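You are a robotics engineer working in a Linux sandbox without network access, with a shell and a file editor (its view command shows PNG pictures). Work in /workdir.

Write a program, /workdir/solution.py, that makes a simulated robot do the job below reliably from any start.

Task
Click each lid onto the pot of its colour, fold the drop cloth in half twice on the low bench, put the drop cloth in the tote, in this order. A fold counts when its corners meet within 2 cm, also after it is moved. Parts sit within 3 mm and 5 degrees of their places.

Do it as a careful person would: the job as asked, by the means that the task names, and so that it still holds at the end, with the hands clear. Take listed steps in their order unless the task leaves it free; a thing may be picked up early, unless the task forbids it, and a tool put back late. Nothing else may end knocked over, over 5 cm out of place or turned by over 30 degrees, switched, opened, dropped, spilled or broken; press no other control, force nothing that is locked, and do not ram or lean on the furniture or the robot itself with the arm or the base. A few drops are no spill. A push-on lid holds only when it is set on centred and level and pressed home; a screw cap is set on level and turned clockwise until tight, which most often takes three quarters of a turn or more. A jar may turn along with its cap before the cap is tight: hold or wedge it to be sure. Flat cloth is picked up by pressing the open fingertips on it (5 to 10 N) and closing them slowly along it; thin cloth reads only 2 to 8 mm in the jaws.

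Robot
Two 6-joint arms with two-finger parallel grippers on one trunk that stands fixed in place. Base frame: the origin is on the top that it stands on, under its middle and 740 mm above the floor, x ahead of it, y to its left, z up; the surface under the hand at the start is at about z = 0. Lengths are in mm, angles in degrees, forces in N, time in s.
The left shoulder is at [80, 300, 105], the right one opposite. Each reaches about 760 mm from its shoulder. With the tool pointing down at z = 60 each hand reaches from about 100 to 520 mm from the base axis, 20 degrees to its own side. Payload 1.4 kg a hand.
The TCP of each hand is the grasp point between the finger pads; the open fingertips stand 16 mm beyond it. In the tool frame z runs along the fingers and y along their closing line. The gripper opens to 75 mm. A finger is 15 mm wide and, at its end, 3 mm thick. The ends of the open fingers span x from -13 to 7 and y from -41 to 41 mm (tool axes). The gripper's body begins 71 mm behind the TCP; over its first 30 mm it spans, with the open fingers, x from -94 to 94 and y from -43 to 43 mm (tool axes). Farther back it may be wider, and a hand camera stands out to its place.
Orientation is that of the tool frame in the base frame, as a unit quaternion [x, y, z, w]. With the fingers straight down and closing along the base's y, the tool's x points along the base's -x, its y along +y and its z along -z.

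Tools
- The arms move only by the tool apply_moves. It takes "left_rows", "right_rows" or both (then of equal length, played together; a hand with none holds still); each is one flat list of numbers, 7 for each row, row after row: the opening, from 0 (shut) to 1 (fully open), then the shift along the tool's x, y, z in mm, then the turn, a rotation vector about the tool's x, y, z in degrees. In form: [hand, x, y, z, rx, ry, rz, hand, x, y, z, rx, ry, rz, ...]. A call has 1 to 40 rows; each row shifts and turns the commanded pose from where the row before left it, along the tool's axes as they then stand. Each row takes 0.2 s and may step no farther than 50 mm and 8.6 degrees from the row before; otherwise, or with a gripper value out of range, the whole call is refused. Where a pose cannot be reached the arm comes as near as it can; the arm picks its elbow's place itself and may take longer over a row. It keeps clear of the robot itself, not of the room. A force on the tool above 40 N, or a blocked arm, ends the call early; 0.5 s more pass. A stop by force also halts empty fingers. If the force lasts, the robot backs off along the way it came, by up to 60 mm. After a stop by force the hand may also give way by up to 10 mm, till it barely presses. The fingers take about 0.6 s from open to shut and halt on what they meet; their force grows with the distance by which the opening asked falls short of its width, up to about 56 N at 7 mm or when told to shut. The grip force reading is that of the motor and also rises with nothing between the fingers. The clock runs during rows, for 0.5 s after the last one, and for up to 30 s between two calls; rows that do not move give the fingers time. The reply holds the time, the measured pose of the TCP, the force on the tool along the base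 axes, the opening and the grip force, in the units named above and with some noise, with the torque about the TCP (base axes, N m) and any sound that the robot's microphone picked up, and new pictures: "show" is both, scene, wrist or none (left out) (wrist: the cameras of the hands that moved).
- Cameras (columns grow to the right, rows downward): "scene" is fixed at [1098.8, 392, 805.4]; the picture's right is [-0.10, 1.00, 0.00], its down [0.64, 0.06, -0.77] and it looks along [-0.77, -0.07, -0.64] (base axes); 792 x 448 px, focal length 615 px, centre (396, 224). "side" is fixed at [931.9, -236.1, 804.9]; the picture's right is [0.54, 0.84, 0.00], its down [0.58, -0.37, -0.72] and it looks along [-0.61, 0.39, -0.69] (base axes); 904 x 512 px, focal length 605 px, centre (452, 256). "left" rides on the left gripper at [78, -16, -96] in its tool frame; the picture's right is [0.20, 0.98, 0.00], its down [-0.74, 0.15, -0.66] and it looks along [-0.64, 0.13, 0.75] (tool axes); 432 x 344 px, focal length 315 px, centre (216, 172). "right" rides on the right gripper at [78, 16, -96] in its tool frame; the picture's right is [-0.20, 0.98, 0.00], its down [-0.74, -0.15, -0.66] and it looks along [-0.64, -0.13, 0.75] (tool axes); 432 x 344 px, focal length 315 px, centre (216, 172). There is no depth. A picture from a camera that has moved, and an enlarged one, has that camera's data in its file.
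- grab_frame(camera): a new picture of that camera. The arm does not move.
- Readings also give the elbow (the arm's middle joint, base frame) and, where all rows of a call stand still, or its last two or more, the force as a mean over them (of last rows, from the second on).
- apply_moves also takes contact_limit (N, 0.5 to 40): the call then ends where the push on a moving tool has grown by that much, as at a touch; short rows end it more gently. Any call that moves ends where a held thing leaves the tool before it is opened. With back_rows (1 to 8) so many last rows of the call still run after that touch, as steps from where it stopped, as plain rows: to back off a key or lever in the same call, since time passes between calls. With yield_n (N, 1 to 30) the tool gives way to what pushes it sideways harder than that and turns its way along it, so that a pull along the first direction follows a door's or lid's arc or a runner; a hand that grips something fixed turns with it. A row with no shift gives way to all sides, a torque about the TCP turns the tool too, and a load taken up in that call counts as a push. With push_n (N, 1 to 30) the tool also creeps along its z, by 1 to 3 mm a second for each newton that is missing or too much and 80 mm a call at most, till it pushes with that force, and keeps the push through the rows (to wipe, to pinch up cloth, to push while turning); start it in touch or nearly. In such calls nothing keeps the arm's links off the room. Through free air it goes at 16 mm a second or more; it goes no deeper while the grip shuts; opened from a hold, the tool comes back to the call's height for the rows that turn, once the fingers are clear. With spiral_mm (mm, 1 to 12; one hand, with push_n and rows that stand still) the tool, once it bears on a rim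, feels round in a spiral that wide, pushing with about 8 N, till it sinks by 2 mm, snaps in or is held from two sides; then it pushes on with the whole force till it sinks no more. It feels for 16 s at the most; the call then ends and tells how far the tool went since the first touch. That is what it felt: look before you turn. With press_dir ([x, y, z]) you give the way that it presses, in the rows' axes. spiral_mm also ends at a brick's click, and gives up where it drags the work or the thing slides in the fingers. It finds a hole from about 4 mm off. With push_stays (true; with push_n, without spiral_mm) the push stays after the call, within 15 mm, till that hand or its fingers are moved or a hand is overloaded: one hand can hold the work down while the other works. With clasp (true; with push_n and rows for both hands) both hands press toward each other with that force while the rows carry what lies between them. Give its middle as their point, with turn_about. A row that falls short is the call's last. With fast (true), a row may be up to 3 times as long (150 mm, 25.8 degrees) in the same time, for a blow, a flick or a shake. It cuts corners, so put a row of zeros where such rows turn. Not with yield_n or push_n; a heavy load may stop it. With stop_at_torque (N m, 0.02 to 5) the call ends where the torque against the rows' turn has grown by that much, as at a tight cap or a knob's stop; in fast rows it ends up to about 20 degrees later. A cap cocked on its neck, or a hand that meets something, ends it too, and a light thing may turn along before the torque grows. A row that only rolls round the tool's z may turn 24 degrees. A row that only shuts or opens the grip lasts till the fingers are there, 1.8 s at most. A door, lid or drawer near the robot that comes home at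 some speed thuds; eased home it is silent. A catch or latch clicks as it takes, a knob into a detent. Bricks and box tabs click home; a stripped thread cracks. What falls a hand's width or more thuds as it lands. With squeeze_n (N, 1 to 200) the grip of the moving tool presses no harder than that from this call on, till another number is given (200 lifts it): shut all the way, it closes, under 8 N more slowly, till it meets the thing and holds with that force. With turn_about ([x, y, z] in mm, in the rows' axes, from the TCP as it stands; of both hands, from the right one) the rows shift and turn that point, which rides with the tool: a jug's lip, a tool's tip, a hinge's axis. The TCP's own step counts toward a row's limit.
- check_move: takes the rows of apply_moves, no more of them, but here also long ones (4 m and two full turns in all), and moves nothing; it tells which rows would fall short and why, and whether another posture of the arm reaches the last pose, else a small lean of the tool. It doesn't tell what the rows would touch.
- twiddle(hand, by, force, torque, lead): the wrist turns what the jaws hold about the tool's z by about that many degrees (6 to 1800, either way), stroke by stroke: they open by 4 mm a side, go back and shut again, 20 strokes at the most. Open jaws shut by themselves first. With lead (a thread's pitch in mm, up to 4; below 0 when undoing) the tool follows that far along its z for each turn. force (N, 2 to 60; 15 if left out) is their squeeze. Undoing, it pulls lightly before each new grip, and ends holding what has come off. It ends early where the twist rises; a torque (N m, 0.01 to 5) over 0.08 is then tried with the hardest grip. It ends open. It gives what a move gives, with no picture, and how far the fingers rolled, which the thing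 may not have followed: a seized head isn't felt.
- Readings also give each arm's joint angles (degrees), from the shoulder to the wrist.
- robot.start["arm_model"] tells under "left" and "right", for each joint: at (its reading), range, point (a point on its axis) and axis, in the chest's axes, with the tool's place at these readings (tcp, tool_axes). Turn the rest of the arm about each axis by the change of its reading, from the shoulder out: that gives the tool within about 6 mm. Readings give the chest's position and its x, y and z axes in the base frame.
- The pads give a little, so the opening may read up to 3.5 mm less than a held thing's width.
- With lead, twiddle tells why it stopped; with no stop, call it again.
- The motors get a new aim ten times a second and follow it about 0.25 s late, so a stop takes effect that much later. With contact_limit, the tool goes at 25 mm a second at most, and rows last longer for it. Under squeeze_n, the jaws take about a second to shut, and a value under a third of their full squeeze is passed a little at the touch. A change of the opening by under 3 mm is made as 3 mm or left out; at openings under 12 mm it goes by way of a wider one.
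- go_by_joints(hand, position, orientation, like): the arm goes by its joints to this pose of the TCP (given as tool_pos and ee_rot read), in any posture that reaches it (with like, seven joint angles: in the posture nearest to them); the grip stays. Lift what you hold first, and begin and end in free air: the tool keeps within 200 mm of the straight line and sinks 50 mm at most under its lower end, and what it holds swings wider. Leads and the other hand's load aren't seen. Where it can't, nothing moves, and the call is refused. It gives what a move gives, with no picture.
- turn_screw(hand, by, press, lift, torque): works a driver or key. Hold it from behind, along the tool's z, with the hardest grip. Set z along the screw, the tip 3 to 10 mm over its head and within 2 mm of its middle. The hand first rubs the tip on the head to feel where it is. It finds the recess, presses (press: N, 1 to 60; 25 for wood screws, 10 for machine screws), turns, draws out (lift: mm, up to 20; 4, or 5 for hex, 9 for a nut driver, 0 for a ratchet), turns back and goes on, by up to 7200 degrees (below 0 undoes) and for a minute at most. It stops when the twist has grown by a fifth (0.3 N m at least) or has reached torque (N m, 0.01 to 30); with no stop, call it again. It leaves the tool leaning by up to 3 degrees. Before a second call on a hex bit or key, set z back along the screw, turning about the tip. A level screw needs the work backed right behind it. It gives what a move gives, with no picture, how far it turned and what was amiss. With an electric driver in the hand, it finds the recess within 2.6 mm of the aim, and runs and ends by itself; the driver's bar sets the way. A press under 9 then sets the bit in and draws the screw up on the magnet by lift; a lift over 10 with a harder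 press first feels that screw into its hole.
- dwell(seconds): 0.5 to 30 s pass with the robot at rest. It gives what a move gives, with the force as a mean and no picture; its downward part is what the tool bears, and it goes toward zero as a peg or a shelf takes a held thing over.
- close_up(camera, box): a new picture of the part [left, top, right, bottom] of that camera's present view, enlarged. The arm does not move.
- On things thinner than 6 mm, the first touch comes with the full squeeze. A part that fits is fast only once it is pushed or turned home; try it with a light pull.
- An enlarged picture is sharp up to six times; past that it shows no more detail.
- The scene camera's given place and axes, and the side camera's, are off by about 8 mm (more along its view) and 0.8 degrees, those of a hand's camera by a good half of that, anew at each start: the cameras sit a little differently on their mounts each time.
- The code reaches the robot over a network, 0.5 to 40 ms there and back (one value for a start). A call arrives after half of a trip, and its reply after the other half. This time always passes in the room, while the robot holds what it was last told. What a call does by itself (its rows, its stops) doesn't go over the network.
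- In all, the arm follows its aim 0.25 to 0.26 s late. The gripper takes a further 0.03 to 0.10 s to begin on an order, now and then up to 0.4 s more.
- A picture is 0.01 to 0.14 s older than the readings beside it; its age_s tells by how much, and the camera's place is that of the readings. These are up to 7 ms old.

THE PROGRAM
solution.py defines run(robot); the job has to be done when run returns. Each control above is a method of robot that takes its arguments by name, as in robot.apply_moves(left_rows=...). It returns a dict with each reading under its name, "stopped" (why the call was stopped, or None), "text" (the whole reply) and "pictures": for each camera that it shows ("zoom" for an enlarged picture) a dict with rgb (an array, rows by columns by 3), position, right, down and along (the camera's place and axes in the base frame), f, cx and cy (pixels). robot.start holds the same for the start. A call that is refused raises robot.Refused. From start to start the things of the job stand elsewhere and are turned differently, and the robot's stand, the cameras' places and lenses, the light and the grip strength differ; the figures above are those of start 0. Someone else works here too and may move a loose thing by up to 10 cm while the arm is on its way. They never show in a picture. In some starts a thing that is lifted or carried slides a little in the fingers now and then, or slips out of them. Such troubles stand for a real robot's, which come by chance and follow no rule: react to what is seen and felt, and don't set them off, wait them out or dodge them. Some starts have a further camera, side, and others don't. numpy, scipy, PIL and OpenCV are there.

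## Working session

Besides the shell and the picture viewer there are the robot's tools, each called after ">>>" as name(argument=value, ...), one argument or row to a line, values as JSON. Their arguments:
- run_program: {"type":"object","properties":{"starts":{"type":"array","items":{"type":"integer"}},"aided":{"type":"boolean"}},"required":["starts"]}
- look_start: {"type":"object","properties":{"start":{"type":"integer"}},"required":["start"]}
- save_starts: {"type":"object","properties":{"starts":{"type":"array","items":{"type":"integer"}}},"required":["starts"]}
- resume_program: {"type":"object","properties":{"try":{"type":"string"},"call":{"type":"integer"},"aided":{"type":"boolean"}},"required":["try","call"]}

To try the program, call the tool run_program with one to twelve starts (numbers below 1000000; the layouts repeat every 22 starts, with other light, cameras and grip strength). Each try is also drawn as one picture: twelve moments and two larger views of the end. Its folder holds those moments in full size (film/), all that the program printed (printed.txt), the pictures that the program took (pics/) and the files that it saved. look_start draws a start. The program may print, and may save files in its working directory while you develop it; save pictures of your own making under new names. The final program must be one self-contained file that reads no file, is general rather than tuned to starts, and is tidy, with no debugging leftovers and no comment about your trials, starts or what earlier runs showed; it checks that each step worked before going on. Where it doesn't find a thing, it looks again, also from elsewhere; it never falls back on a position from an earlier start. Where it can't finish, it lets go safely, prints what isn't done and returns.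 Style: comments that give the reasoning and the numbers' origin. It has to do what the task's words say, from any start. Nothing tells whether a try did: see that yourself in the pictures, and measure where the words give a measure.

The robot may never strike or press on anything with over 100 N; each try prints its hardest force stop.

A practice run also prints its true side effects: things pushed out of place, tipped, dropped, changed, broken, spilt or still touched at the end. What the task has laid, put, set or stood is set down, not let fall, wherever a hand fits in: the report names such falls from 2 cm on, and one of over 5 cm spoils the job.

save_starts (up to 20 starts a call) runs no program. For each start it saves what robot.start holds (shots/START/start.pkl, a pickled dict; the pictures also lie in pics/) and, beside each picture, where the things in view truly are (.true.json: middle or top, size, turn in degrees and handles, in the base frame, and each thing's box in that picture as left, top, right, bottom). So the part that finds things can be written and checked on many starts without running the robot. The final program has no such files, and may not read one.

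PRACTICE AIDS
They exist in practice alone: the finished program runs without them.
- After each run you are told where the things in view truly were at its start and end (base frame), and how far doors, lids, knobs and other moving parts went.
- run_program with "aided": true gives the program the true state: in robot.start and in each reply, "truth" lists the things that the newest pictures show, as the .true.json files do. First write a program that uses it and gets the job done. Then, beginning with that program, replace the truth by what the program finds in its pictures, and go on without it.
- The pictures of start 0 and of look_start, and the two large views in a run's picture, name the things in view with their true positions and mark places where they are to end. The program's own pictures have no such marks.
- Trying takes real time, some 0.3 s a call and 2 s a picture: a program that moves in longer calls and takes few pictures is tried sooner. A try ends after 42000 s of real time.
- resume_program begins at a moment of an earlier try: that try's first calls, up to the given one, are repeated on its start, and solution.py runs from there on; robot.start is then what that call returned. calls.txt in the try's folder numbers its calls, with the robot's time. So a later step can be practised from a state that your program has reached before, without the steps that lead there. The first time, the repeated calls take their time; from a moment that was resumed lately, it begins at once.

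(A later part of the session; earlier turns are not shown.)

```bash
cd /workdir/dev && grep -E "corners (left|right)|TROUBLE|## (flaps|span|tail|end)" ../runs/080_start4/notes.txt | cut -c1-130 | head -70; python3 ch.py 080_start4 123,126,221,224,325,328,642,645 1 2>&1 | tail -15
```

```text
64: corners left [336.8 245.1   1. ] [Corner([427.8 145.9] in 88 angle 76 straight 0.54 hems [-0.  -0.2]), Corner([376.3 242.2] in
67: corners left [396.8  40.1   1. ] [Corner([390.3  41.4] in 8 angle 78 straight 0.96 hems [2.9 2.1]), Corner([433.1 124.5] in 71
78: ## end t=130 [[374, 269, 1], [448, 180, 1], [407, 44, 2], [525, 179, 1]] sides [115 142 179 175] [('l', 2, 2, 1.7, 'N')]
98: ## tail 450 t=168 [[224, -5, 9], [215, 105, 10], [347, 268, 351], [287, 202, 15]] sides [110 400 347 216] [('l', 2, 5, 1.4, 'N
111: ## span 596 t=193 [[379, -68, 549], [217, 112, 327], [380, 482, 538], [235, 305, 312]] sides [328 456 321 464] [('l', 2, 6, 1
118: ## flaps t=203 [[418, 1, 123], [290, 237, 1], [585, 542, 106], [356, 417, 6]] sides [294 437 279 436] [('l', 2, 5, 1.4, 'N'),
123: corners left [305.4 228.6   0. ] [Corner([266.9 215.7] in 9 angle 120 straight 0.50 hems [3.  0.4]), Corner([271.3 243.6] in 
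126: corners left [396.6 141.5   0. ] []
129: corners left [349.1 332.6   0. ] [Corner([353.9 411.4] in -30 angle 98 straight 1.00 hems [2.6 3. ])]
132: corners left [232.7 190.7   0. ] [Corner([267.5 214.8] in 11 angle 123 straight 0.54 hems [ 3. -0.]), Corner([272.3 244.9] in
135: corners left [425.6 420.7   0. ] [Corner([352.9 409.6] in -29 angle 97 straight 1.00 hems [3. 3.])]
156: ## span 467 t=263 [[378, -44, 546], [392, 69, 241], [487, 396, 228], [353, 379, 542]] sides [325 340 341 423] [('l', 3, 19, 1
163: ## flaps t=275 [[433, 213, 195], [407, 405, 12], [449, 691, 6], [573, 604, 117]] sides [266 289 187 422] [('l', 3, 15, 1.7, '
168: corners left [305.4 348.6   0. ] [Corner([316.4 388.6] in 12 angle 124 straight 0.93 hems [-0.9  3. ]), Corner([370.4 376.1] 
171: corners left [396.6 261.5   0. ] []
174: corners left [349.1 452.6   0. ] []
177: corners left [232.7 310.7   0. ] [Corner([313.8 388.9] in 12 angle 123 straight 0.89 hems [-0.9  2.9]), Corner([318.9 416.3] 
180: corners left [425.6 540.7   0. ] []
180: TROUBLE no corner of the cloth lies flat
201: ## tail 450 t=334 [[536, 1, 359], [596, -68, 35], [333, 111, 2], [323, 134, 6]] sides [336 319  25 433] [('l', 3, 17, 5.8, 'r
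209: ## span 465 t=352 [[374, -70, 537], [285, 164, 315], [378, 382, 563], [404, 395, 422]] sides [334 343 143 479] [('l', 2, 34, 
216: ## flaps t=362 [[417, 38, 97], [315, 306, 1], [574, 459, 54], [470, 458, 4]] sides [302 305 115 433] [('l', 2, 34, 5.1, 'r'),
221: corners left [305.4 288.6   0. ] [Corner([290.  290.8] in -3 angle 123 straight 0.39 hems [3.  0.4]), Corner([297.5 316.6] in
224: corners left [396.6 201.5   0. ] [Corner([535.7 216.3] in 133 angle 122 straight 0.39 hems [-0.8  0.2]), Corner([521.  190.4]
227: corners left [349.1 392.6   0. ] [Corner([473.6 455.2] in -37 angle 92 straight 0.89 hems [0.9 3. ]), Corner([307.2 321.3] in
230: corners left [232.7 250.7   0. ] [Corner([297.5 317.7] in -34 angle 114 straight 0.43 hems [0.2 3. ]), Corner([290.5 291.6] i
233: corners left [425.6 480.7   0. ] [Corner([472.1 451.8] in -37 angle 93 straight 0.96 hems [2.7 3. ])]
253: ## span 482 t=419 [[379, -47, 537], [416, 77, 238], [503, 400, 244], [355, 389, 544]] sides [325 334 334 436] [('l', 3, 22, 1
260: ## flaps t=431 [[436, 214, 201], [459, 392, 9], [501, 673, 5], [574, 618, 130]] sides [262 284 154 432] [('l', 3, 18, 1.7, 'N
265: corners left [305.4 348.6   0. ] [Corner([355.3 419.5] in 2 angle 113 straight 1.00 hems [-0.4  3. ]), Corner([387.3 373.9] i
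268: corners left [396.6 261.5   0. ] [Corner([401.5 344.3] in 25 angle 141 straight 0.18 hems [-0.4 -0.2])]
271: corners left [349.1 452.6   0. ] [Corner([353.  419.7] in 2 angle 117 straight 1.00 hems [-0.3  3. ])]
274: corners left [232.7 310.7   0. ] [Corner([353.  418.6] in 2 angle 114 straight 1.00 hems [-0.6  3. ])]
277: corners left [425.6 540.7   0. ] []
277: TROUBLE no corner of the cloth lies flat
300: ## tail 450 t=489 [[535, 1, 363], [595, 34, 23], [197, 195, 1], [472, 128, 1]] sides [346 429 283 388] [('l', 2, 9, 2.4, 'r')
313: ## span 590 t=513 [[380, -65, 535], [213, 152, 351], [390, 478, 511], [310, 365, 336]] sides [329 403 223 478] [('l', 2, 13, 
320: ## flaps t=523 [[424, 13, 128], [362, 280, 1], [573, 527, 92], [475, 439, 1]] sides [302 337 160 447] [('l', 2, 13, 2.4, 'r')
325: corners left [305.4 228.6   0. ] [Corner([328.2 251.2] in -6 angle 122 straight 0.46 hems [3.  0.3]), Corner([338.1 276.7] in
328: corners left [396.6 141.5   0. ] []
331: corners left [349.1 332.6   0. ] [Corner([472.7 419.6] in -41 angle 88 straight 0.93 hems [0.8 3. ]), Corner([327.6 252.4] in
334: corners left [232.7 190.7   0. ] [Corner([327.2 257.3] in -30 angle 77 straight 0.00 hems [2.3 0.9])]
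337: corners left [425.6 420.7   0. ] [Corner([471.9 417.9] in -42 angle 88 straight 1.00 hems [3. 3.]), Corner([408.7 308.7] in -
357: ## span 472 t=580 [[378, -42, 539], [335, -1, 231], [481, 442, 269], [349, 384, 556]] sides [313 467 321 427] [('l', 3, 25, 1
364: ## flaps t=592 [[435, 216, 203], [324, 339, 1], [523, 708, 5], [574, 603, 122]] sides [261 419 165 419] [('l', 3, 22, 1.7, 'N
369: corners left [305.4 348.6   0. ] [Corner([314.5 338.3] in 13 angle 100 straight 1.00 hems [3. 3.])]
388: ## span 338 t=637 [[371, -8, 545], [364, 290, 546], [320, 326, 93], [387, -12, 145]] sides [298 456 348 400] [('l', 1, 7, 1.7
395: ## flaps t=648 [[562, 4, 113], [583, 306, 61], [403, 367, 2], [443, 72, 1]] sides [307 199 297 177] [('l', 1, 5, 1.7, 'F'), (
400: corners left [386.5 392.8   0. ] [Corner([398.7 368. ] in -55 angle 93 straight 1.00 hems [3. 3.])]
425: ## span 590 t=699 [[379, -30, 537], [427, 205, 371], [389, 508, 562], [227, 333, 336]] sides [291 360 328 441] [('l', 2, 5, 1
432: ## flaps t=709 [[574, -213, 108], [551, -28, 1], [561, 322, 75], [366, 100, 1]] sides [214 357 304 390] [('l', 2, 6, 1.4, 'F'
437: corners right [365.4 108.6   0. ] [Corner([368.2  99.3] in 9 angle 85 straight 0.96 hems [2.2 2.9])]
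458: ## span 325 t=751 [[258, 12, 72], [247, 360, 122], [257, 278, 568], [269, 6, 554]] sides [351 453 272 482] [('l', 2, 13, 1.4,
590: ## span 329 t=955 [[372, -45, 70], [317, 301, 74], [379, 285, 528], [373, 2, 549]] sides [350 458 283 481] [('l', 2, 5, 1.4, 
597: ## flaps t=966 [[228, 99, 7], [329, 437, 1], [593, 322, 56], [557, 10, 55]] sides [352 293 314 344] [('l', 2, 6, 1.4, 'N'), (
602: corners right [266.5 112.8   0. ] [Corner([230.  106.2] in 28 angle 96 straight 1.00 hems [2.7 2.9])]
630: ## span 593 t=1020 [[368, -33, 544], [305, 157, 275], [395, 514, 528], [302, 334, 288]] sides [335 446 314 452] [('l', 2, 7, 
637: ## flaps t=1030 [[421, 46, 128], [312, 300, 1], [596, 572, 118], [374, 454, 1]] sides [304 410 277 429] [('l', 2, 8, 1.4, 'N'
642: corners left [305.4 268.6   0. ] [Corner([284.2 285.2] in -3 angle 125 straight 0.39 hems [3.  0.3]), Corner([290.4 308.9] in
645: corners left [396.6 181.5   0. ] []
648: corners left [349.1 372.6   0. ] [Corner([292.4 310.1] in -22 angle 102 straight 0.00 hems [0.8 3. ])]
651: corners left [232.7 230.7   0. ] [Corner([287.  283.1] in 6 angle 140 straight 0.68 hems [ 2.2 -0.2])]
654: corners left [425.6 460.7   0. ] []
654: TROUBLE no corner of the cloth lies flat
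```

View /workdir/view/a.png

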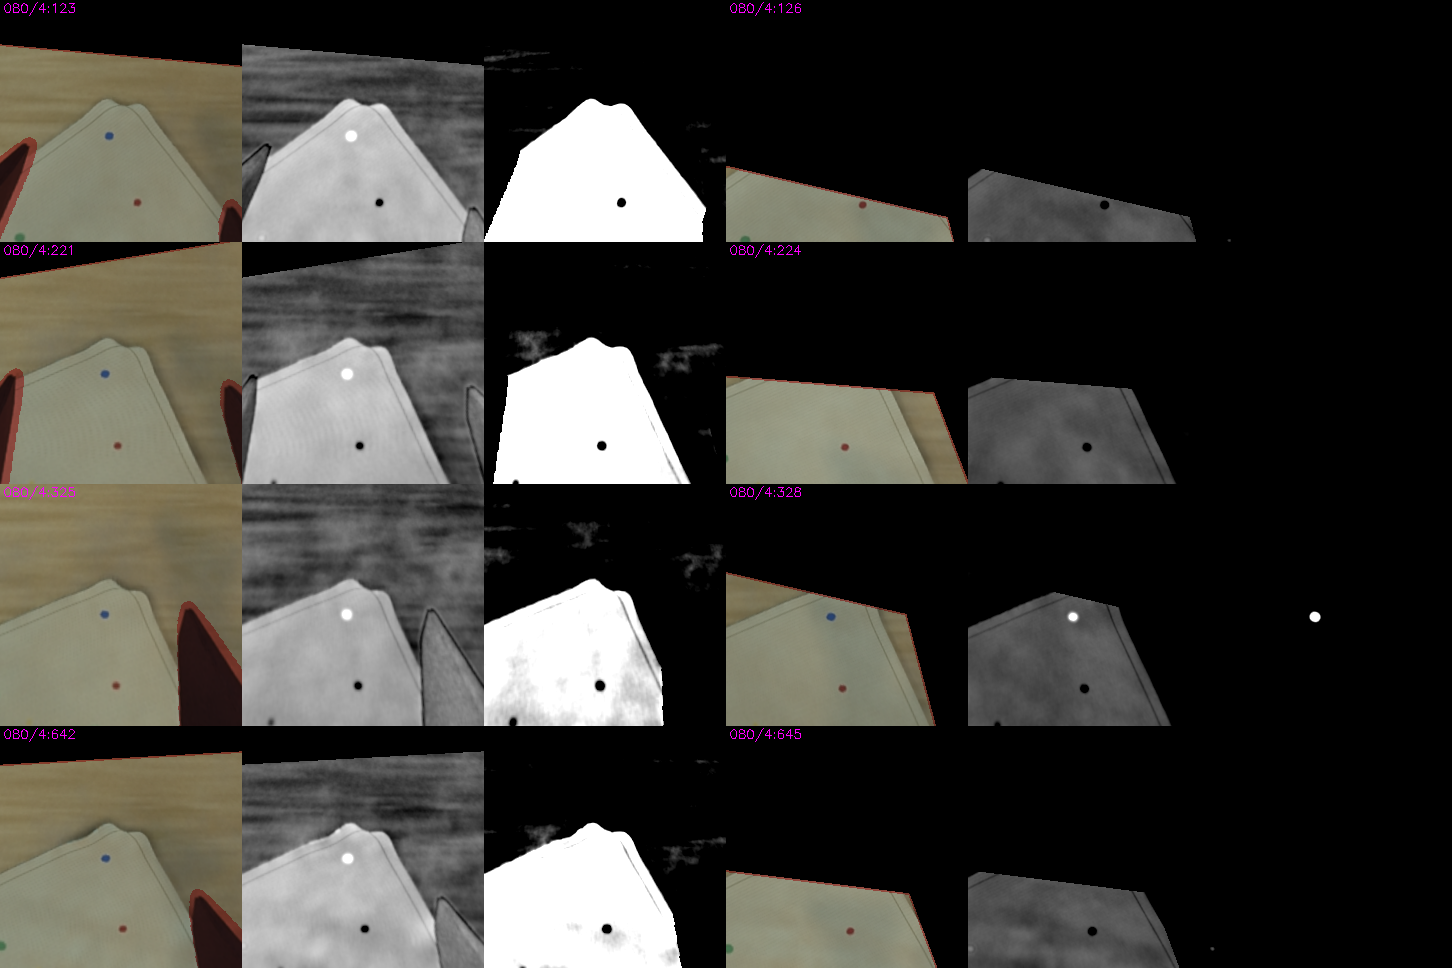

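```bash
cd /workdir && cp -r src bak/src_083 && cat > /tmp/e1.py <<'E'
from sub import *
G='g_chart.py'
between(G,'class Corner:','    def edge(self','''class Corner:
    """A corner of the cloth's outline; inward is the heading of its bisector. So much of each
    edge as blunt tells is missing next to the apex, where the tip is tucked under."""

    def __init__(self, place, inward, blunt=0.0):
        self.place, self.inward, self.blunt = at_height(place, 1.0), inward, blunt
        self.angle = 90 * DEG
        self.straight = 0.0  # the share of the worse edge that lies on a line
        self.hems = np.zeros(2)  # how dark the stitch lines are, right and left

''')
between(G,'    @property\n    def flat','    @property\n    def likely','''    @property
    def hemmed(self):
        """Only a true corner that lies about flat shows the stitch line along both edges."""
        return self.hems.min() > 0.013

    @property
    def flat(self):
        return self.hemmed and 55 < self.angle / DEG < 117 and self.straight > 0.25

''')
sub(G,"'Corner(%s in %.0f angle %.0f straight %.2f hems %s)' % (self.place[:2],","'%s(%s in %.0f angle %.0f straight %.2f hems %s)' % ('Blunt' if self.blunt else 'Corner', self.place[:2],")
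sub(G,'def corner_fits(self, places, headings, length=40):','def corner_fits(self, places, headings, lengths):')
sub(G,'np.arange(7, length, 4)[:, None] * ahead','lengths[:, None] * ahead')
sub(G,'self.corner_fits(places, headings, 56)','self.corner_fits(places, headings, np.arange(7, 56, 4))')
sub(G,"""        note('stack', fits.max()""","""        corner.hems = np.array([self.stitches(corner, side) for side in (-1, 1)])
        note('stack', fits.max()""")
between(G,'    def corners(self, near','    def refine','''    def best_fits(self, apexes, headings, blunt):
        """The four best corners with their apex in this mask."""
        every = max(1, round((2 + blunt / 20) / self.step))
        places = self.places[::every, ::every][apexes[::every, ::every]]
        fits = self.corner_fits(places, headings, blunt + np.arange(7, 40, 4))
        found = []
        while fits.size and fits.max() > 0.45 and len(found) < 4:
            way, k = np.unravel_index(fits.argmax(), fits.shape)
            found.append(self.refine(Corner(places[k], headings[way], blunt)))
            fits[:, norm(places - places[k]) < 22] = 0
        return found

    def corners(self, near, reach, inward, spread):
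        """The corners within reach of a place that face about this way, the best first."""
        cloth = (self.cloth > 0.5).astype(np.uint8)
        rim = cv2.morphologyEx(cloth, cv2.MORPH_GRADIENT, np.ones((5, 5), np.uint8)) > 0
        outside = cv2.distanceTransform(1 - cloth, cv2.DIST_L2, 3) * self.step
        within = self.seen & (norm((self.places - near)[..., :2]) < reach)
        headings = inward + np.arange(-spread, spread + DEG, 8 * DEG)
        found = self.best_fits(within & rim, headings, 0)
        for corner in self.best_fits(within & (outside > 4) & (outside < 24), headings, 22):
            corner.place += (self.at(outside, corner.place[None]) - 3) * along(corner.inward)
            if corner.flat and corner.square and all(norm(corner.place - other.place) > 25
                                                     for other in found if other.flat):
                found.append(corner)
        return sorted(found, key=lambda c: (c.flat, c.square), reverse=True)

''')
sub(G,'lengths = np.arange(5, 46, 1.5)','lengths = corner.blunt + np.arange(5, 46, 1.5)')
sub(G,'(corner.place + np.arange(13, 47, 1.5)[:, None, None] * ahead','(corner.place + (0.7 * corner.blunt + np.arange(13, 47, 1.5))[:, None, None] * ahead')
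between(G,'    def top_corner','    def disc','')
E
PYTHONPATH=. python3 /tmp/e1.py && python3 build.py exp/util.py && cat > dev/bl.py <<'E'
"""bl.py RUNS: redo the corner looks, list blunt finds"""
from kept import *
from pl import state
from lib import *
import re,time
lib.note=lambda *a:None
ims=[];n=0;tt=0
for run in sys.argv[1].split(','):
    try: m=state(run,lib.Stower,'short')
    except Exception:
        m=state(run,lib.Stower,'lids')
    S={s.call:s for s in shots(run) if s.hand and s.name.split(':')[0]==run.replace('_start','/')}
    for l in open('/workdir/runs/%s/notes.txt'%run):
        g=re.match(r'(\d+): corners (\w+) \[(.*?)\] (.*)',l)
        if not g or int(g[1]) not in S: continue
        s=S[int(g[1])];p=np.array(g[3].split(),float)
        ch=Chart(s,at_height(p,0),180,m.room,1.25);t0=time.time()
        cs=ch.corners(p,160,0,np.pi);tt+=time.time()-t0;n+=1
        T=np.array(s.corners,float)
        for c in cs:
            if c.blunt:
                j=norm(T-c.place).argmin();print(s.name,c,j,'err %.0f'%norm(T[j]-c.place))
                c2=Chart(s,c.place,60,m.room,.75)
                im=np.dstack([s.sample(s.rgb[...,k].astype(np.float32),c2.places) for k in range(3)]);im[~c2.seen]*=[1,.5,.5];im=np.clip(im,0,255).astype(np.uint8).copy()
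                px=lambda p:tuple(int(v) for v in ((p[:2]-c2.places[0,0,:2])/.75)[::-1])
                cv2.line(im,px(c.place),px(c.place+20*along(c.inward)),(0,255,0),1);cv2.circle(im,px(T[j]),3,(255,0,0),1)
                ims.append(label(im,s.name))
print(n,'looks',tt/n,'s each');sheet(ims[:60],9,'/workdir/view/a.png')
E
cd dev; time python3 bl.py 080_start4,080_start16,080_start8,079_start0,079_start2,079_start8,079_start16,079_start17,079_start20 2>&1 | cut -c1-200
```

```text
/workdir/dev/lib.py:1955: RuntimeWarning: overflow encountered in multiply
  outside = cv2.distanceTransform(1 - cloth, cv2.DIST_L2, 3) * self.step
080/4:123 Blunt([269. 229.] in -8 angle 88 straight 1.00 hems [3. 3.]) 1 err 15
080/4:132 Blunt([270. 230.] in -9 angle 86 straight 1.00 hems [3. 3.]) 1 err 14
080/4:221 Blunt([293. 305.] in -20 angle 91 straight 1.00 hems [3. 3.]) 1 err 17
080/4:230 Blunt([294. 305.] in -20 angle 89 straight 1.00 hems [3. 3.]) 1 err 16
080/4:325 Blunt([333. 264.] in -22 angle 91 straight 1.00 hems [3. 3.]) 1 err 16
080/4:331 Blunt([333. 265.] in -22 angle 91 straight 1.00 hems [3. 3.]) 1 err 16
080/4:642 Blunt([288. 298.] in -19 angle 97 straight 0.96 hems [3. 3.]) 1 err 16
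079/8:843 Blunt([400. -89.] in 0 angle 94 straight 0.65 hems [3. 2.]) 1 err 15
079/16:982 Blunt([321. 392.] in -34 angle 93 straight 1.00 hems [3. 3.]) 1 err 12
079/16:991 Blunt([320. 390.] in -34 angle 94 straight 1.00 hems [3. 3.]) 1 err 12
079/17:917 Blunt([308. 421.] in -18 angle 100 straight 0.93 hems [2. 3.]) 1 err 26
079/20:488 Blunt([ 285. -229.] in 0 angle 103 straight 0.93 hems [3. 3.]) 1 err 16
079/20:849 Blunt([400.  28.] in -19 angle 94 straight 1.00 hems [3. 3.]) 1 err 16
079/20:855 Blunt([396.  29.] in -18 angle 94 straight 1.00 hems [3. 3.]) 1 err 14
079/20:858 Blunt([400.  21.] in -13 angle 101 straight 0.64 hems [3. 2.]) 1 err 19
079/20:908 Blunt([429.  39.] in -20 angle 92 straight 0.93 hems [3. 3.]) 1 err 19
079/20:917 Blunt([425.  40.] in -20 angle 93 straight 0.79 hems [3. 2.]) 1 err 16
079/20:920 Blunt([428.  37.] in -20 angle 92 straight 0.86 hems [3. 3.]) 1 err 19
252 looks 0.30717306099240743 s each
real	1m51.953s
user	1m50.478s
sys	0m1.435s
```

View /workdir/view/a.png

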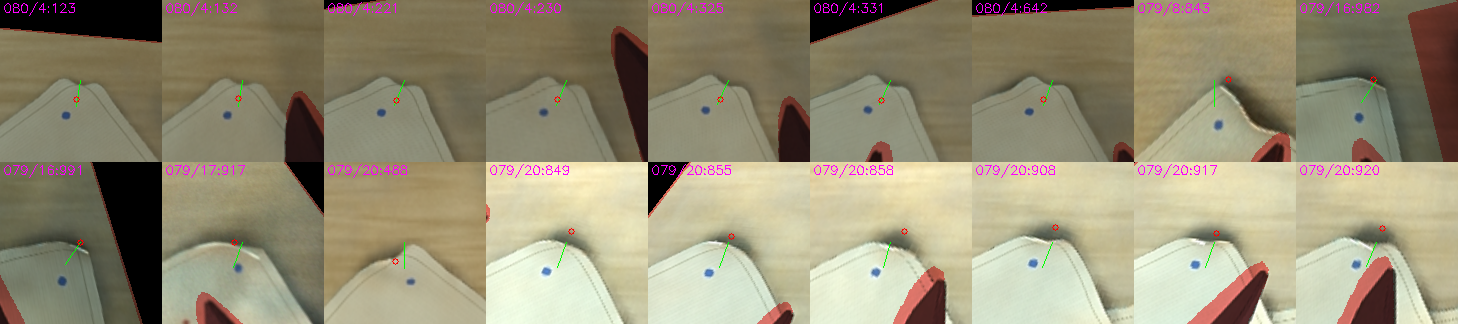

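```bash
cd /workdir && grep -n "class Tote" -A48 src/*.py | cut -d- -f2- | cut -c1-140 | sed 's/^[^ ]* //' ; cat dev/pl10.py dev/pl11.py dev/pl.py dev/lay.py; grep -n "trouble" runs/079_start20/notes.txt | head -12 | cut -c1-200
```

```text
Tote(Body):
   HALF, HEIGHT, WALL, FLOOR = np.array([155.0, 120]), 60.0, 6.0, 4.0
   GIVE = [50, 50, 0.3, 0.1 * DEG, 0.1 * DEG, 20 * DEG]
214-
   def outline(self, eye):
       parts = []
       for k, out in enumerate(RING[::12]):
           way = np.cross(UP, out)
           wall, length = self.HALF[k % 2], self.HALF[1 - k % 2]
           z = 0 if eye @ out > wall else self.HEIGHT
           points = out * wall + z * UP + np.linspace(-0.8, 0.8, 16)[:, None] * length * way
           parts.append((points, 0 * points + way, 0 * points + out))
       return parts
224-
   @classmethod
   def pattern(cls, towards):
       x, y = grid(np.linspace(-1, 1, 5), np.linspace(-1, 1, 5))
       edge = np.maximum(np.abs(x), np.abs(y)) == 1
       inside = np.c_[np.c_[x, y] * (cls.HALF - 12), 0 * x + cls.HEIGHT]
       outside = np.c_[np.c_[x, y] * (cls.HALF + 12), 0 * x][edge]
       outside[outside @ towards < 0, 2] = cls.HEIGHT
       return inside, outside
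233-
   def hides(self, points, eye):
       return np.zeros(len(points), bool)
236-
   def distance(self, points):
       """To the walls and the floor: a hand may go inside."""
       yaw = heading(self.axes[:, 0])
       solid = box_distance(points, self.place, yaw, np.r_[self.HALF, self.HEIGHT])
       hollow = box_distance(points, self.place + (500 + self.FLOOR) * UP, yaw,
                             np.r_[self.HALF - self.WALL, 500])
       above = np.maximum(points[..., 2] - self.HEIGHT, 0)
       return np.maximum(solid, np.where(hollow < 0, np.hypot(hollow, above), -np.inf))
245-
246-
pattern_fit(shot, colour, kind, places, yaw=0.0):
   """How well such a thing at each of these places explains the picture, up to 1."""
   axes = turn(2, yaw)
   inside, outside = kind.pattern(unit((shot.place - places.mean(0)) * [1, 1, 0]) @ axes)
   score = shot.scores[colour]
   return (shot.sample(score, places[:, None] + inside @ axes.T).mean(1)
           - shot.sample(score, places[:, None] + outside @ axes.T).mean(1))
254-
255-
Sighting:
   """Pixels that belong to points of a body; each counts across its edge only."""
258-
   def __init__(self, shot, body, points, pixels, normals, noise=1.0):
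from lay import *
lib.note=lambda *a:None
out={}
S=900;k=0.62
ims=[]
for n in range(22):
    m=layout(n);far,near=m.far,m.near
    f=m.plan_fold();side=m.side_of(f);out[n]=(f.origin,f.yaw,f.side)
    im=np.full((560,420,3),255,np.uint8)
    px=lambda p:(int(210+ -0*p[0]+(p[0]-330)*.42),int(330-p[1]*.38))
    def poly(P,c,t=1): cv2.polylines(im,[np.array([px(p) for p in P])],True,c,t)
    b=m.board;poly([b+[sx*155,sy*85,0] for sx,sy in((1,1),(1,-1),(-1,-1),(-1,1))],(0,0,0))
    t=m.tote;poly([t.place+t.axes@[sx*155,sy*120,0] for sx,sy in((1,1),(1,-1),(-1,-1),(-1,1))],(0,0,255),2)
    Q=[side(200,240),side(200,0),side(35,0),side(35,240)]
    poly(Q,(0,160,0),2);cv2.circle(im,px(Q[0]),5,(255,0,0),-1)
    poly([f(0,0),f(0,330),f(240,330),f(240,0)],(180,180,180))
    for a in m.arms: cv2.circle(im,px(a.base),25,(0,0,0))
    cv2.line(im,px([b[0]+235,-900]),px([b[0]+235,900]),(0,0,0))
    cv2.putText(im,str(n),(5,20),0,.7,(255,0,255),2);ims.append(im[:, 60:380])
    print(n,'V',Q[0][:2],'yaw %.0f'%(side.yaw/DEG),'tote',t.place[:2],'%.0f'%(heading(t.axes[:,0])/DEG),flush=True)
pickle.dump(out,open('folds.pkl','wb'))
ims+= [ims[0]*0]*2
from PIL import Image
Image.fromarray(np.vstack([np.hstack(ims[i:i+8]) for i in (0,8,16)])).resize((1920,1260)).save('/workdir/view/a.png')
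from lay import *
lib.note=lambda *a:None
F=pickle.load(open('folds.pkl','rb'))
for n in range(22):
    m=layout(n,lib.Stower);far,near=m.far,m.near
    side=m.side_of(Frames(*F[n]));edge=Frames(side(200),side.yaw+np.pi,-side.side)
    lower={a:m.corner_of(a,edge,240) for a in m.arms}
    corner,pinch,stops=m.plan_stow(lower);a=m.left;t=m.tote
    st=m.strain_at_bench(a,pinch.place(corner)+20*unit(corner.place-a.base),corner.inward+np.pi,spread=20,alone=True)[0];print(st,end=' ')
    if st>25:
        way=unit(edge(165,240)-edge(0,0));edge.origin=edge.origin+95*way;lower={a:m.corner_of(a,edge,240) for a in m.arms};corner,pinch,stops=m.plan_stow(lower)
        print(m.strain_at_bench(a,pinch.place(corner)+20*unit(corner.place-a.base),corner.inward+np.pi,spread=20,alone=True)[0],end=' ')
    m.right.reading=np.array([-60,-32,12,-10,0,0])*DEG
    try:
        tool=m.plan_touch(a,pinch.place(corner),corner.inward+pinch.yaw,opening=pinch.opening,spread=20)
        q=a.for_tip(pinch.place(corner)+30*(UP+along(corner.inward)),tool);a.reading=a.read_angles(q)
        a.hold=Hold(a,corner,pinch);P=m.plan_drag(a,stops,corner.inward)
    except Trouble as e: print(n,corner,e);continue
    path=through(P,12);pl,tl=a.forward(path);tips=pl+tl@TIP
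    tail=a.tip+HITCH*along(corner.inward);worst=0
    for tip in tips: tail=tip+HITCH*unit(at_height(tail-tip,0))
    rot=heading(tail-tip)-corner.inward
    Q=np.array([edge(0,240),edge(165,240),edge(0,0),edge(165,0)]);Q=(Q-pinch.place(corner))@turn(2,rot).T+tip
    ax=t.axes*np.sign(t.axes[0,0])
    print(n,corner.place[:2],'yaw %.0f'%(wrap(yaw_of(tool)-corner.inward)/DEG),pinch.opening,'tilt',np.arccos(np.clip(-tl[11::12,2,2],-1,1))/DEG,'clear',m.clearance(a,path,touch=30).reshape(-1,12).min(1),'end',((tip-t.place)@ax)[:2],'V,M',((Q-t.place)@ax)[:2,:2].ravel(),'z',tips[:,2].reshape(-1,12).min(1))
# planners on saved states
import sys,pickle,glob,time,numpy as np
import lib
np.set_printoptions(precision=0,suppress=True,linewidth=170)
def state(pat,kind,name='state'):
    class U(pickle.Unpickler):
        def persistent_load(s,n): return None if n=='robot' else getattr(lib,n)
    d=U(open(glob.glob('/workdir/runs/%s/%s.pkl'%(pat,name))[0],'rb')).load()
    m=kind.__new__(kind);m.__dict__.update(d);m.__dict__.setdefault('lid_side',np.array([0,-1.,0]));m.things=m.bodies
    return m
if __name__=='__main__':
  for st in (1,5,11,15,16,18,31):
    m=state('035_start%d'%st,lib.Spreader);print(st,m.board_pose[0],m.middle,m.near.name);t=time.time()
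    for f in (lambda:m.plan_tail(m.near,m.far,530),lambda:m.plan_tail(m.far,m.near,560),m.plan_flaps):
        try: f()
        except lib.Trouble as e: print(e)
    print(time.time()-t)
# synthetic states for all layouts
from pl import *
import lib,copy,types
from lib import *
LAY=pickle.load(open('layouts.pkl','rb'))
def layout(n,kind=None):
    m=state('049_start4',kind or lib.Folder,'once')
    b,t,yaw=LAY[n];b=np.array([b[0],b[1],0.])
    for k in ('middle','near'): m.__dict__.pop(k,None)
    m.board=b;m.lid_side=np.array([0,-1.,0])
    m.pots={c:Pot(c,b+[dx,36,12],Pot.GIVE) for c,dx in zip('abcd',(-100,-33,33,100))}
    m.capped={c:Lid(c,at_height(p.place,47),Lid.GIVE) for c,p in m.pots.items()};m.lids={}
    m.tote=Tote('blue',np.array([t[0],t[1],0.]),Tote.GIVE,(yaw-90)*DEG);m.things=m.bodies
    for a in m.arms: a.errors.value[:]=0;a.local[:]=0;a.slack=0;a.hold=None
    return m
16:83: trouble: the blue lid is not where it was
20:101: trouble: the blue lid is not where it was
25:127: trouble: the blue lid has slipped out
29:145: trouble: the blue lid is not where it was
36:172: trouble: the blue lid has slipped out
38:186: trouble: the right arm cannot reach
133:405: ## trouble t=709 [[547, 172, 102], [629, -99, 3], [337, -115, 1], [449, 34, 1]] sides [299 292 186 197] [('l', 0, 42, 2.2, 'r')]
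182:493: ## trouble t=859 [[405, -10, 127], [300, -236, 1], [527, -497, 30], [476, -234, 46]] sides [279 347 268 248] [('l', 0, 24, 2.2, 'N')]
250:597: ## trouble t=1052 [[390, 65, 204], [388, -82, 11], [545, -373, 6], [590, -273, 15]] sides [242 330 110 435] [('l', 0, 22, 1.9, 'N')]
319:701: ## trouble t=1244 [[394, -13, 207], [373, -143, 1], [552, -461, 66], [610, -355, 2]] sides [244 370 136 453] [('l', 0, 22, 1.9, 'N')]
421:863: ## trouble t=1538 [[480, -209, 68], [392, 32, 14], [655, 285, 24], [494, 151, 66]] sides [262 365 213 360] [('r', 0, 15, 2.2, 'F')]
461:925: ## trouble t=1649 [[540, -197, 61], [418, 42, 16], [672, 309, 1], [473, 136, 4]] sides [272 368 263 344] [('r', 0, 15, 2.2, 'F')]
```

```bash
cd /workdir && sed -n 1,60p runs/079_start20/notes.txt | cut -c1-220; sed -n 1,150p src/d_survey.py
```

```text
8: tote 0.75 [451.5 275.8  -0.3]
49: green right 20.00 -30.00 -30.00
52: lid seen 1.00 [ 506.9 -541.2   11.4] [-0.3 -0.1]
54: lid seen 1.00 [ 506.9 -541.2   11.4] [-0.3 -0.1]
59: grip 48.80 [ 2.7 -4.3 -0. ]
61: off pot [  2.4  -0.7 -11.8] tilt [-0.5  2.1] grip [ 7.4  1.  16.9]
63: off pot [-1.2 -1.3 -4.7] tilt [-0.6 -1.2] grip [ 6.8  0.4 17.6]
67: off pot [-0.   0.1 -4.1] tilt [-0.3 -1.2] grip [ 6.4  0.1 17.7]
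69: off pot [-1.4  0.9  7.3] tilt [ 1.5 -2.2] grip [ 6.3  0.  17.4]
72:    ! 130.60 None ['heard: snap']
72: pressed 14 [0.5, 0.4, 18.3] heard: snap
76: on pot 0.93 [-0.4 -0.1 -0.5] [-0.6 -0.2]
76: blue right 60.00 -20.00 -20.00
79: lid seen 0.97 [ 620.7 -567.7    6.2] [11. 13.]
81: lid seen 0.37 [ 620.7 -567.7    6.2] [11.2 13.4]
83: trouble: the blue lid is not where it was
94: blue right 60.00 -20.00 -20.00
97: lid seen 1.00 [ 621.2 -567.5    6.6] [10.9 12.3]
99: lid seen 0.39 [ 621.2 -567.5    6.7] [11.4 13. ]
101: trouble: the blue lid is not where it was
112: blue right 60.00 -20.00 -20.00
115: lid seen 1.00 [ 621.2 -567.1    6.6] [11.  12.7]
117: lid seen 0.43 [ 621.1 -567.     6.7] [12. 14.]
122: grip 48.80 [0.2 0.3 0.7]
127: trouble: the blue lid has slipped out
138: blue right 60.00 -20.00 -20.00
141: lid seen 1.00 [ 624.9 -565.4    6.4] [ 9.1 13.3]
143: lid seen 0.05 [ 624.8 -565.3    6.7] [ 9.8 14.2]
145: trouble: the blue lid is not where it was
156: blue right 60.00 -20.00 -20.00
159: lid seen 1.00 [ 624.8 -565.2    6.4] [ 9.1 13.3]
161: lid seen 0.40 [ 624.7 -565.1    6.6] [10.  14.7]
164: grip 48.80 [ 0.7  1.  -0.7]
166: off pot [  6.3  -3.7 -12.8] tilt [ 21.3 -12.2] grip [6.4 2.4 6.4]
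167:    ! 321.20 stopped in row 12 (right hand): the force on the tool passed its limit at 41 N (the readings are from after the stop); the commanded pose is now the measured one ['stopped in row 12 (right hand): the for
172: trouble: the blue lid has slipped out
183: blue right 60.00 -20.00 -20.00
186: trouble: the right arm cannot reach
197: yellow right 15.00 -40.00 -20.00
200: lid seen 1.00 [ 352.3 -548.4   12.2] [-0.   0.2]
202: lid seen 0.81 [ 352.3 -548.4   12.2] [-0.1  0.2]
205: grip 48.10 [ 1.1 -0.3 -0.9]
207: off pot [  3.7   4.1 -15.3] tilt [-0.9  1.6] grip [ 4.5  0.3 17.2]
209: off pot [-2.1  0.7 -6.1] tilt [-1.  -0.7] grip [ 3.9  0.7 17.6]
214: off pot [ 2.8 -2.1  0.4] tilt [ 0.7 -1.4] grip [ 3.7  0.5 17.8]
219: off pot [-2.2  2.  -6.7] tilt [-1.7 -0.8] grip [ 3.6  0.6 17.6]
224: off pot [ 0.4  0.9 -4.3] tilt [-0.2 -1.5] grip [ 3.9  0.4 17.6]
229: off pot [-0.9 -2.1 -5. ] tilt [-0.3 -1.5] grip [ 3.7  0.6 17.6]
235: off pot [-0.8  0.3  7.3] tilt [ 0.9 -2.3] grip [ 3.9  0.3 17.6]
241:    ! 447.20 None ['heard: snap']
241: pressed 26 [-2.1, 2.8, 25.6] heard: snap
245: on pot 0.95 [ 0.3 -0.  -1.2] [-0.6  1.1]
245: red right 30.00 -20.00 -20.00
248: lid seen 1.00 [ 427.4 -560.4   11.8] [-0.1  0.1]
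250: lid seen 1.00 [ 427.4 -560.4   11.8] [-0.1  0.1]
254: grip 48.80 [ 0.8  1.1 -1.2]
256: off pot [  1.5  -0.5 -17.8] tilt [-0.4  0.9] grip [ 5.1  0.3 16.5]
258: off pot [-2.3  0.6 -2.2] tilt [-2.3  1.4] grip [ 5.8  0.6 16.9]
263: off pot [-0.6  1.  -1.9] tilt [-0.8  1.5] grip [ 4.9  0.8 17.3]
267: off pot [ 0.4  0.5 -4.3] tilt [-2.4  2.4] grip [ 5.1  0.7 17.5]


# ----------------------------------------------------------------------------
# The survey: finding pots, lids and tote, and calibrating on them
# ----------------------------------------------------------------------------

# Where things may stand: the part of the low bench that an arm can reach.
BENCH_X, BENCH_Y = np.arange(60, 760, 6.0), np.arange(-900, 1000, 6.0)
FINGER_END = np.array([4.7, 1.7, 15.5])  # a finger's outermost point; y from its pad


class Clutter:
    """Stands for whatever has not been found yet; a crumpled cloth is the highest."""

    @staticmethod
    def distance(points):
        return points[..., 2] - 100


class Fingers:
    """The hand as a body in its own picture: it rides on the joints with the camera."""

    def __init__(self, shot):
        self.shot = shot

    @property
    def place(self):
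        return self.shot.tcp

    @property
    def axes(self):
        return self.shot.tool

    @property
    def twists(self):
        twists = {unknown: twist.copy() for unknown, twist in self.shot.twists.items()}
        twists[self.shot.arm.errors][:, 12:18] = 0  # the mount moves the camera alone
        return twists


def sight_fingers(shots):
    """Finds the fingertips, which tie the camera to the hand. Over several pictures only
    the black fingers stay dark."""
    shot = shots[0]
    bright = np.percentile([s.rgb.max(2) for s in shots], 70, axis=0).astype(np.float32)
    points, pixels = [], []
    for side in (-1, 1):
        end = FINGER_END * [1, side, 1] + [0, side * shot.opening / 2, 0]
        root = end - [6, -3 * side, 25]
        guess, behind = shot.pixel(shot.tcp + np.array([end, root]) @ shot.tool.T)
        corner = np.round(guess).astype(int) - 35
        window = cv2.resize(bright[corner[1]:corner[1] + 80, corner[0]:corner[0] + 70], None,
                            fx=4, fy=4)
        dark = window < np.percentile(window, [8, 70]).mean()
        labels = cv2.connectedComponents(dark.astype(np.uint8))[1]
        if dark[-1].any():
            finger = labels == np.bincount(labels[-1][dark[-1]]).argmax()
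            inside = (np.argwhere(finger)[:, ::-1] + 0.5) / 4 - 0.5 + corner
            ahead = inside @ unit(guess - behind)
            points.append(end)
            pixels.append(inside[ahead > ahead.max() - 3].mean(0))
    return [Sighting.of_points(shot, Fingers(shot), np.array(points), np.array(pixels), 0.6)
            ] if points else []


def densest(shots, colours, size):
    """The place on the bench round which the pictures show most of all these colours."""
    x, y = grid(BENCH_X, BENCH_Y)
    places = np.c_[x, y, 0 * x + 30]
    total = 0
    for shot in shots:
        maps = [cv2.GaussianBlur(shot.sample(shot.scores[c], places).reshape(len(BENCH_X), -1) ** 2,
                                 (0, 0), size / 6, borderType=cv2.BORDER_CONSTANT) for c in colours]
        total = total + np.prod(maps, 0) ** (1 / len(colours))
    return at_height(places[total.argmax()], 0)


def square_round(centre, half, step, z):
    x, y = grid(*[np.arange(-half, half + 1, step)] * 2)
    return at_height(centre + np.c_[x, y, x], z)


def quality(sightings):
    """The share of a body's visible outline that lies on an edge of its colour."""
    fitting = visible = 0
    for sighting in sightings:
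        tolerance = max(1.2, 1.0 / sighting.shot.mm_per_pixel(sighting.body.place))
        fitting += (np.abs(sighting.misfit()[0]) * sighting.noise < tolerance).sum()
        visible += sighting.visible
    return fitting / max(visible, 20)


def trace(shots, body, known, reach):
    """Fits one body to these pictures, ever more narrowly. Gives the last sightings."""
    for reach in np.geomspace(reach, 1.5, 4):
        seen = [s for s in (match_outline(shot, body, known, reach) for shot in shots) if s]
        adjust([s for s in seen if s.share > 0.3], [body.pose], 2)
    return seen


def seek(shots, colour, kind, places, known):
    """The likeliest pot or lid of this colour at one of these places, and how sure it is."""
    fit, views = 0.0, 0.0
    for shot in shots:
        taken = shot.hidden.copy()
        for body in known:
            if body.colour == colour:
                parts = body.outline((shot.place - body.place) @ body.axes)
                rim = body.place + np.vstack([part[0] for part in parts]) @ body.axes.T
                pixels = np.clip(shot.pixel(rim), -9000, 9000).astype(np.int32)
                cv2.fillConvexPoly(taken, cv2.convexHull(pixels), 1)
        middles = places + 0.7 * kind.HEIGHT * UP
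        free = shot.shows(middles) & (shot.sample(taken, middles) == 0)
        fit, views = fit + free * pattern_fit(shot, colour, kind, places), views + free
    fit /= np.maximum(views, max(1, len(shots) / 3))
    best = None, 0.0
    for _ in range(3):
        place, peak = places[fit.argmax()], fit.max()
        if peak < 0.25:
            break
        body = kind(colour, place, kind.GIVE)
        sure = quality(trace(shots, body, known, 8))
        best = max(best, (body, sure * min(1, peak + 0.45)), key=lambda pair: pair[1])
        fit[norm(places - place) < 30] = 0
    return best


def seek_tote(shot, around):
    places = square_round(around, 150, 10, 0)
    yaws = np.arange(-90, 90, 6) * DEG
    fits = np.array([pattern_fit(shot, "blue", Tote, places, yaw) for yaw in yaws])
    yaw, place = np.unravel_index(fits.argmax(), fits.shape)
    tote = Tote("blue", places[place], Tote.GIVE, yaws[yaw])
    sightings = lock_on(shot, [tote], [tote.pose], 22)
    share = sightings[0].share if sightings else 0
    return tote, share * min(1, fits.max() + 0.3)


class Surveyor(Mover):
    def __init__(self, robot):
        super().__init__(robot)
        pictures = robot.start["pictures"]
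        self.cameras = {name: Unknown(np.repeat([7, 12, 0.6 * DEG], [2, 1, 3]))
                        for name in ("scene", "side") if name in pictures}
        self.wide = {name: FixedShot(pictures[name], errors, ())
                     for name, errors in self.cameras.items()}
        self.mounts = {arm: HandShot(pictures[arm.name], arm, self.other(arm)) for arm in self.arms}
        self.pots, self.lids, self.capped, self.tote = {}, {}, {}, None
        self.board, self.lid_side = None, np.zeros(3)  # about its middle; from pots to lids
        self.sightings = []
```

```bash
cd /workdir && grep -l "no room for the cloth" runs/07[0-9]*/notes.txt runs/08*/notes.txt; cat > /tmp/e2.py <<'E'
from sub import *
sub('g_chart.py','outside = cv2.distanceTransform(1 - cloth, cv2.DIST_L2, 3) * self.step','outside = np.minimum(cv2.distanceTransform(1 - cloth, cv2.DIST_L2, 3), 99) * self.step')
F='f_hands.py'
sub(F,'''    def room(self, points):''','''    def from_tote(self, points):
        return box_distance(points, self.tote.place, heading(self.tote.axes[:, 0]), np.r_[Tote.HALF, 999])

    def room(self, points):''')
sub(F,'''self.from_front(points), points[..., 0] + 60, norm(points) - 60]''','''self.from_tote(points), self.from_front(points), points[..., 0] + 60, norm(points) - 60]''')
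between(F,'        if self.tote:\n            gaps.append','        return np.min(gaps, 0)','')
sub(F,'''                + shortfall(norm((tips - arm.base)[:, :2]), 270, 205) / 20)''','''                + shortfall(norm((tips - arm.base)[:, :2]), 270, 205) / 20
                + np.where(tips[:, 2] < 95, shortfall(self.from_tote(tips), 60, 25) / 8, 0))''')
H='h_spread.py'
sub(H,'''                self.carry({arm: [at_height(place, arm.tip[2]), place + 50 * UP]})''','''                high = max(arm.tip[2], 110)
                self.carry({arm: [at_height(arm.tip, high), at_height(place, high), place + 50 * UP]})''')
sub(H,'''        return [at_height(place, max(place[2], min(arm.tip[2], 105))), place]''','''        high = max(place[2], min(arm.tip[2], 105))
        return [at_height(arm.tip, high)] * (arm.tip[2] < high - 20) + [at_height(place, high), place]''')
I='i_fold.py'
between(I,'''                chart = self.chart(self.hand_shot(arm), expected.place, 90, 0.75)''','''            if len(found) == 2:''','''                corner = self.chart(self.hand_shot(arm), expected.place, 90, 0.75).stack(expected, 45)
                note('lower', arm.name, expected.place, corner)
                if corner and corner.hemmed:
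                    found[arm] = corner
''')
sub(I,'''        self.let_go(self.arms)
        see(self, 'put')
''','''        self.let_go(self.arms, 45)
        see(self, 'put')
        self.pat(lower)
''')
E
PYTHONPATH=. python3 /tmp/e2.py && python3 build.py exp/util.py && cat > dev/pl12.py <<'E'
from lay import *
cost=[None]
lib.note=lambda *a:cost.__setitem__(0,a[-1])
import types
for n in (0,9,13,15,21,3,4,1,5,10):
    m=layout(n);out=[]
    def regrip(taker,holds,inward,wanted):
        try: m.plan_flap(taker,holds,inward);out.append('%.0f'%cost[0])
        except Trouble: out.append('X')
    m.regrip=regrip
    for a in m.arms: a.hold=types.SimpleNamespace(fit=True)
    for a in (m.near,m.far):
        for span,edge in ((590,False),(470,True),(470,False),(400,False)): m.take_flap(a,span,edge)
        m.take_lower_corner=lambda t,s:Spreader.take_lower_corner(m,t,s)
        try: m.take_lower_corner(a,330)
        except TypeError: pass
        out.append('|')
    print(n,*out,flush=True)
E
cd dev; time python3 pl12.py
```

```text
runs/079_start0/notes.txt
runs/080_start8/notes.txt
0 3 6 3 3 6 | 23 27 18 17 20 |
9 3 6 3 3 6 | 23 27 18 17 20 |
13 3 5 3 2 6 | 16 14 11 8 10 |
15 3 6 3 3 7 | 23 26 17 16 20 |
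21 3 6 3 3 7 | 23 26 17 16 20 |
3 3 6 3 3 7 | 15 10 7 5 8 |
4 3 5 3 2 6 | 14 8 6 3 6 |
1 3 4 2 3 5 | 9 8 7 6 7 |
5 3 4 3 3 5 | 11 8 7 6 7 |
10 3 4 3 3 5 | 11 9 7 6 8 |
real	1m48.658s
user	1m45.735s
sys	0m3.060s
```

```bash
cd /workdir && for r in 079_start0 080_start8; do echo == $r; grep -n -B12 -m1 "no room for the cloth" runs/$r/notes.txt | cut -c1-200; grep -E "^[0-9]+: tote" runs/$r/notes.txt | uniq -f1| head -5; tail -8 runs/$r/printed.txt | cut -c1-300; done
```

```text
== 079_start0
41-154: red right 30.00 40.00 40.00
42-157: lid seen 1.00 [326.1 -88.7  11.7] [ 0.2 -0.1]
43-159: lid seen 1.00 [326.1 -88.7  11.7] [ 0.2 -0.1]
44-163: grip 48.30 [1.4 1.2 0.1]
45-165: off pot [ 3.7 -7.7 -6.2] tilt [ 0.1 -0. ] grip [ 5.9  1.  16.7]
46-167: off pot [ 0.2 -1.9 -2. ] tilt [ 0.  -1.9] grip [ 6.3  0.4 16.8]
47-172: off pot [-0.4 -0.2 -2.5] tilt [-0.5 -1.6] grip [ 5.7  0.7 17.5]
48-174: off pot [-0.9 -1.1  5.7] tilt [ 0.8 -0.4] grip [ 5.4  1.1 16.9]
49-177:    ! 242.80 None ['heard: snap']
50-177: pressed 14 [-1.6, -1.3, 16.2] heard: snap
51-181: on pot 1.00 [-0.2  0.1 -1.7] [ 0.7 -0.3]
52-184: tote 1.00 [343.4 746.1  -0. ]
53:184: TROUBLE the arms find no room for the cloth
8: tote 1.00 [343.  738.3  -0.4]
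184: tote 1.00 [343.4 746.1  -0. ]
188: tote 1.00 [343.4 746.2  -0. ]
196: tote 1.00 [343.4 746.2  -0.1]
200: tote 1.00 [343.4 746.2  -0. ]
saved lids after own call 181
== 080_start8
236-403: carry {'right': array([ 588.8, -178.5,  110. ])} gap 178.87 clear [84]
237-407: corners right [ 385.4 -112.7    0. ] [Corner([ 460.1 -123.1] in 38 angle 96 straight 0.82 hems [ 2.3 -0.6])]
238-410: close [Corner([ 458.9 -123.4] in 36 angle 96 straight 0.82 hems [3.  0.3])]
239-413: corners right [476.6 -25.5   0. ] []
240-416: corners right [ 429.1 -216.6    0. ] []
241-419: corners right [312.7 -74.7   0. ] [Corner([355.4   5. ] in 18 angle 122 straight 1.00 hems [1.7 0.3])]
242-422: corners right [ 505.6 -304.7    0. ] [Corner([ 584.9 -190.3] in 78 angle 109 straight 0.00 hems [0.4 2.9])]
243-422: TROUBLE no corner of the cloth lies flat
244-424: ## trouble t=680 [[351, 30, 18], [597, -197, 4], [619, -194, 1], [364, 19, 1]] sides [335  22 332  24] [('l', 0, 194, 2.7, 'r')]
245-424: carry {'left': array([490. ,  11.7,  50. ])} gap 147.07 clear [-7]
246-426: carry {'left': array([492.6,  16.5, 110. ])} gap 137.26 clear [51]
247-431: tote 0.88 [489.  111.4  -0.2]
248:431: TROUBLE the arms find no room for the cloth
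8: tote 1.00 [484.7 197.    0. ]
50: tote 1.00 [482.1 202.1   0. ]
339: tote 1.00 [482.6 213.8   0. ]
431: tote 0.88 [489.  111.4  -0.2]
439: tote 0.88 [489.1 111.4  -0.2]
saved lids after own call 48
saved short after own call 212
saved nipped after own call 261
saved once after own call 288
['the cloth is not folded and stowed: the arms find no room for the cloth']
```

```bash
cd /workdir && cat > /tmp/e3.py <<'E'
from sub import *
sub('a_core.py','''    """A step has not worked; the text says why."""
''','''    """A step has not worked; the text says why."""


SETBACKS = (Trouble, ValueError, IndexError)  # numpy's two tell that a search has come up empty
''')
Z='z_run.py'
sub(Z,'''        except Trouble as trouble:
            note('TROUBLE', trouble)
            see(worker, 'trouble')
            worker.regroup()
            if worker.reply["clock"] > PATIENCE or attempt > 25:
                for arm in worker.arms:
                    if arm.hold:
                        worker.put_down(arm)
                return [f"the cloth is not folded and stowed: {trouble}"]
''','''        except SETBACKS as trouble:
            note('TROUBLE', trouble, '' if isinstance(trouble, Trouble) else traceback.format_exc())
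            see(worker, 'trouble')
            last = worker.reply["clock"] > PATIENCE or attempt > 40
            with suppress(*SETBACKS):
                worker.regroup(last)
            if last:
                return [f"the cloth is not folded and stowed: {trouble}"]
''')
sub('h_spread.py','''    def regroup(self):
        """After a setback the better hold, if it is a true corner, gets one more attempt."""''','''    def regroup(self, last):
        """After a setback the better hold, if it is a true corner, is kept for the next attempt."""''')
sub('h_spread.py','if self.other(arm).hold or not arm.hold.neat','if last or self.other(arm).hold or not arm.hold.neat')
E
PYTHONPATH=. python3 /tmp/e3.py && python3 build.py exp/util.py && cd dev && cat > /tmp/p.py <<'E'
import sys;sys.path.insert(0,'/workdir/dev')
from pl import *
from lib import *
m=state('079_start0',lib.Stower,'lids');m.tote.pose.value[1]+=0
print(m.board_pose,m.tote.place,m.middle,m.near.name)
try: m.plan_fold()
except Trouble as e: print(e)
E
python3 /tmp/p.py; (time python3 pl10.py) 2>&1 | tail -26
```

```text
(array([366., -35.,   0.]), np.float64(-3.1403223138349468)) [343. 743.   0.] [353. 347.   0.] left
frame [240. 157.   0.] -10.0 cost 42.91549726649052
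5 V [ 345. -221.] yaw -60 tote [507. 243.] -2
6 V [ 361. -221.] yaw -80 tote [498. 195.] 7
7 V [274. 313.] yaw 70 tote [346. 700.] -10
8 V [ 361. -223.] yaw -80 tote [492. 191.] 7
9 V [278. 351.] yaw 75 tote [365. 694.] 5
10 V [ 320. -212.] yaw -65 tote [480. 238.] -3
11 V [305. 293.] yaw 60 tote [390. 640.] -8
12 V [310. 284.] yaw 65 tote [399. 645.] -18
13 V [314. 319.] yaw 70 tote [460. 671.] 7
14 V [ 355. -193.] yaw -60 tote [470. 280.] 1
15 V [271. 348.] yaw 80 tote [416. 680.] -11
16 V [315. 240.] yaw 60 tote [407. 605.] 14
17 V [281. 297.] yaw 80 tote [380. 607.] -10
18 V [281. 297.] yaw 80 tote [326. 707.] -3
Traceback (most recent call last):
  File "/workdir/dev/pl10.py", line 8, in <module>
    f=m.plan_fold();side=m.side_of(f);out[n]=(f.origin,f.yaw,f.side)
  File "/workdir/dev/lib.py", line 2661, in plan_fold
    return cheapest(self.frames(np.arange(-45, 46, 5), 10), lying, holding, folding)
  File "/workdir/dev/lib.py", line 2120, in cheapest
    raise Trouble("the arms find no room for the cloth")
lib.Trouble: the arms find no room for the cloth

real	0m22.288s
user	0m21.966s
sys	0m0.524s
```

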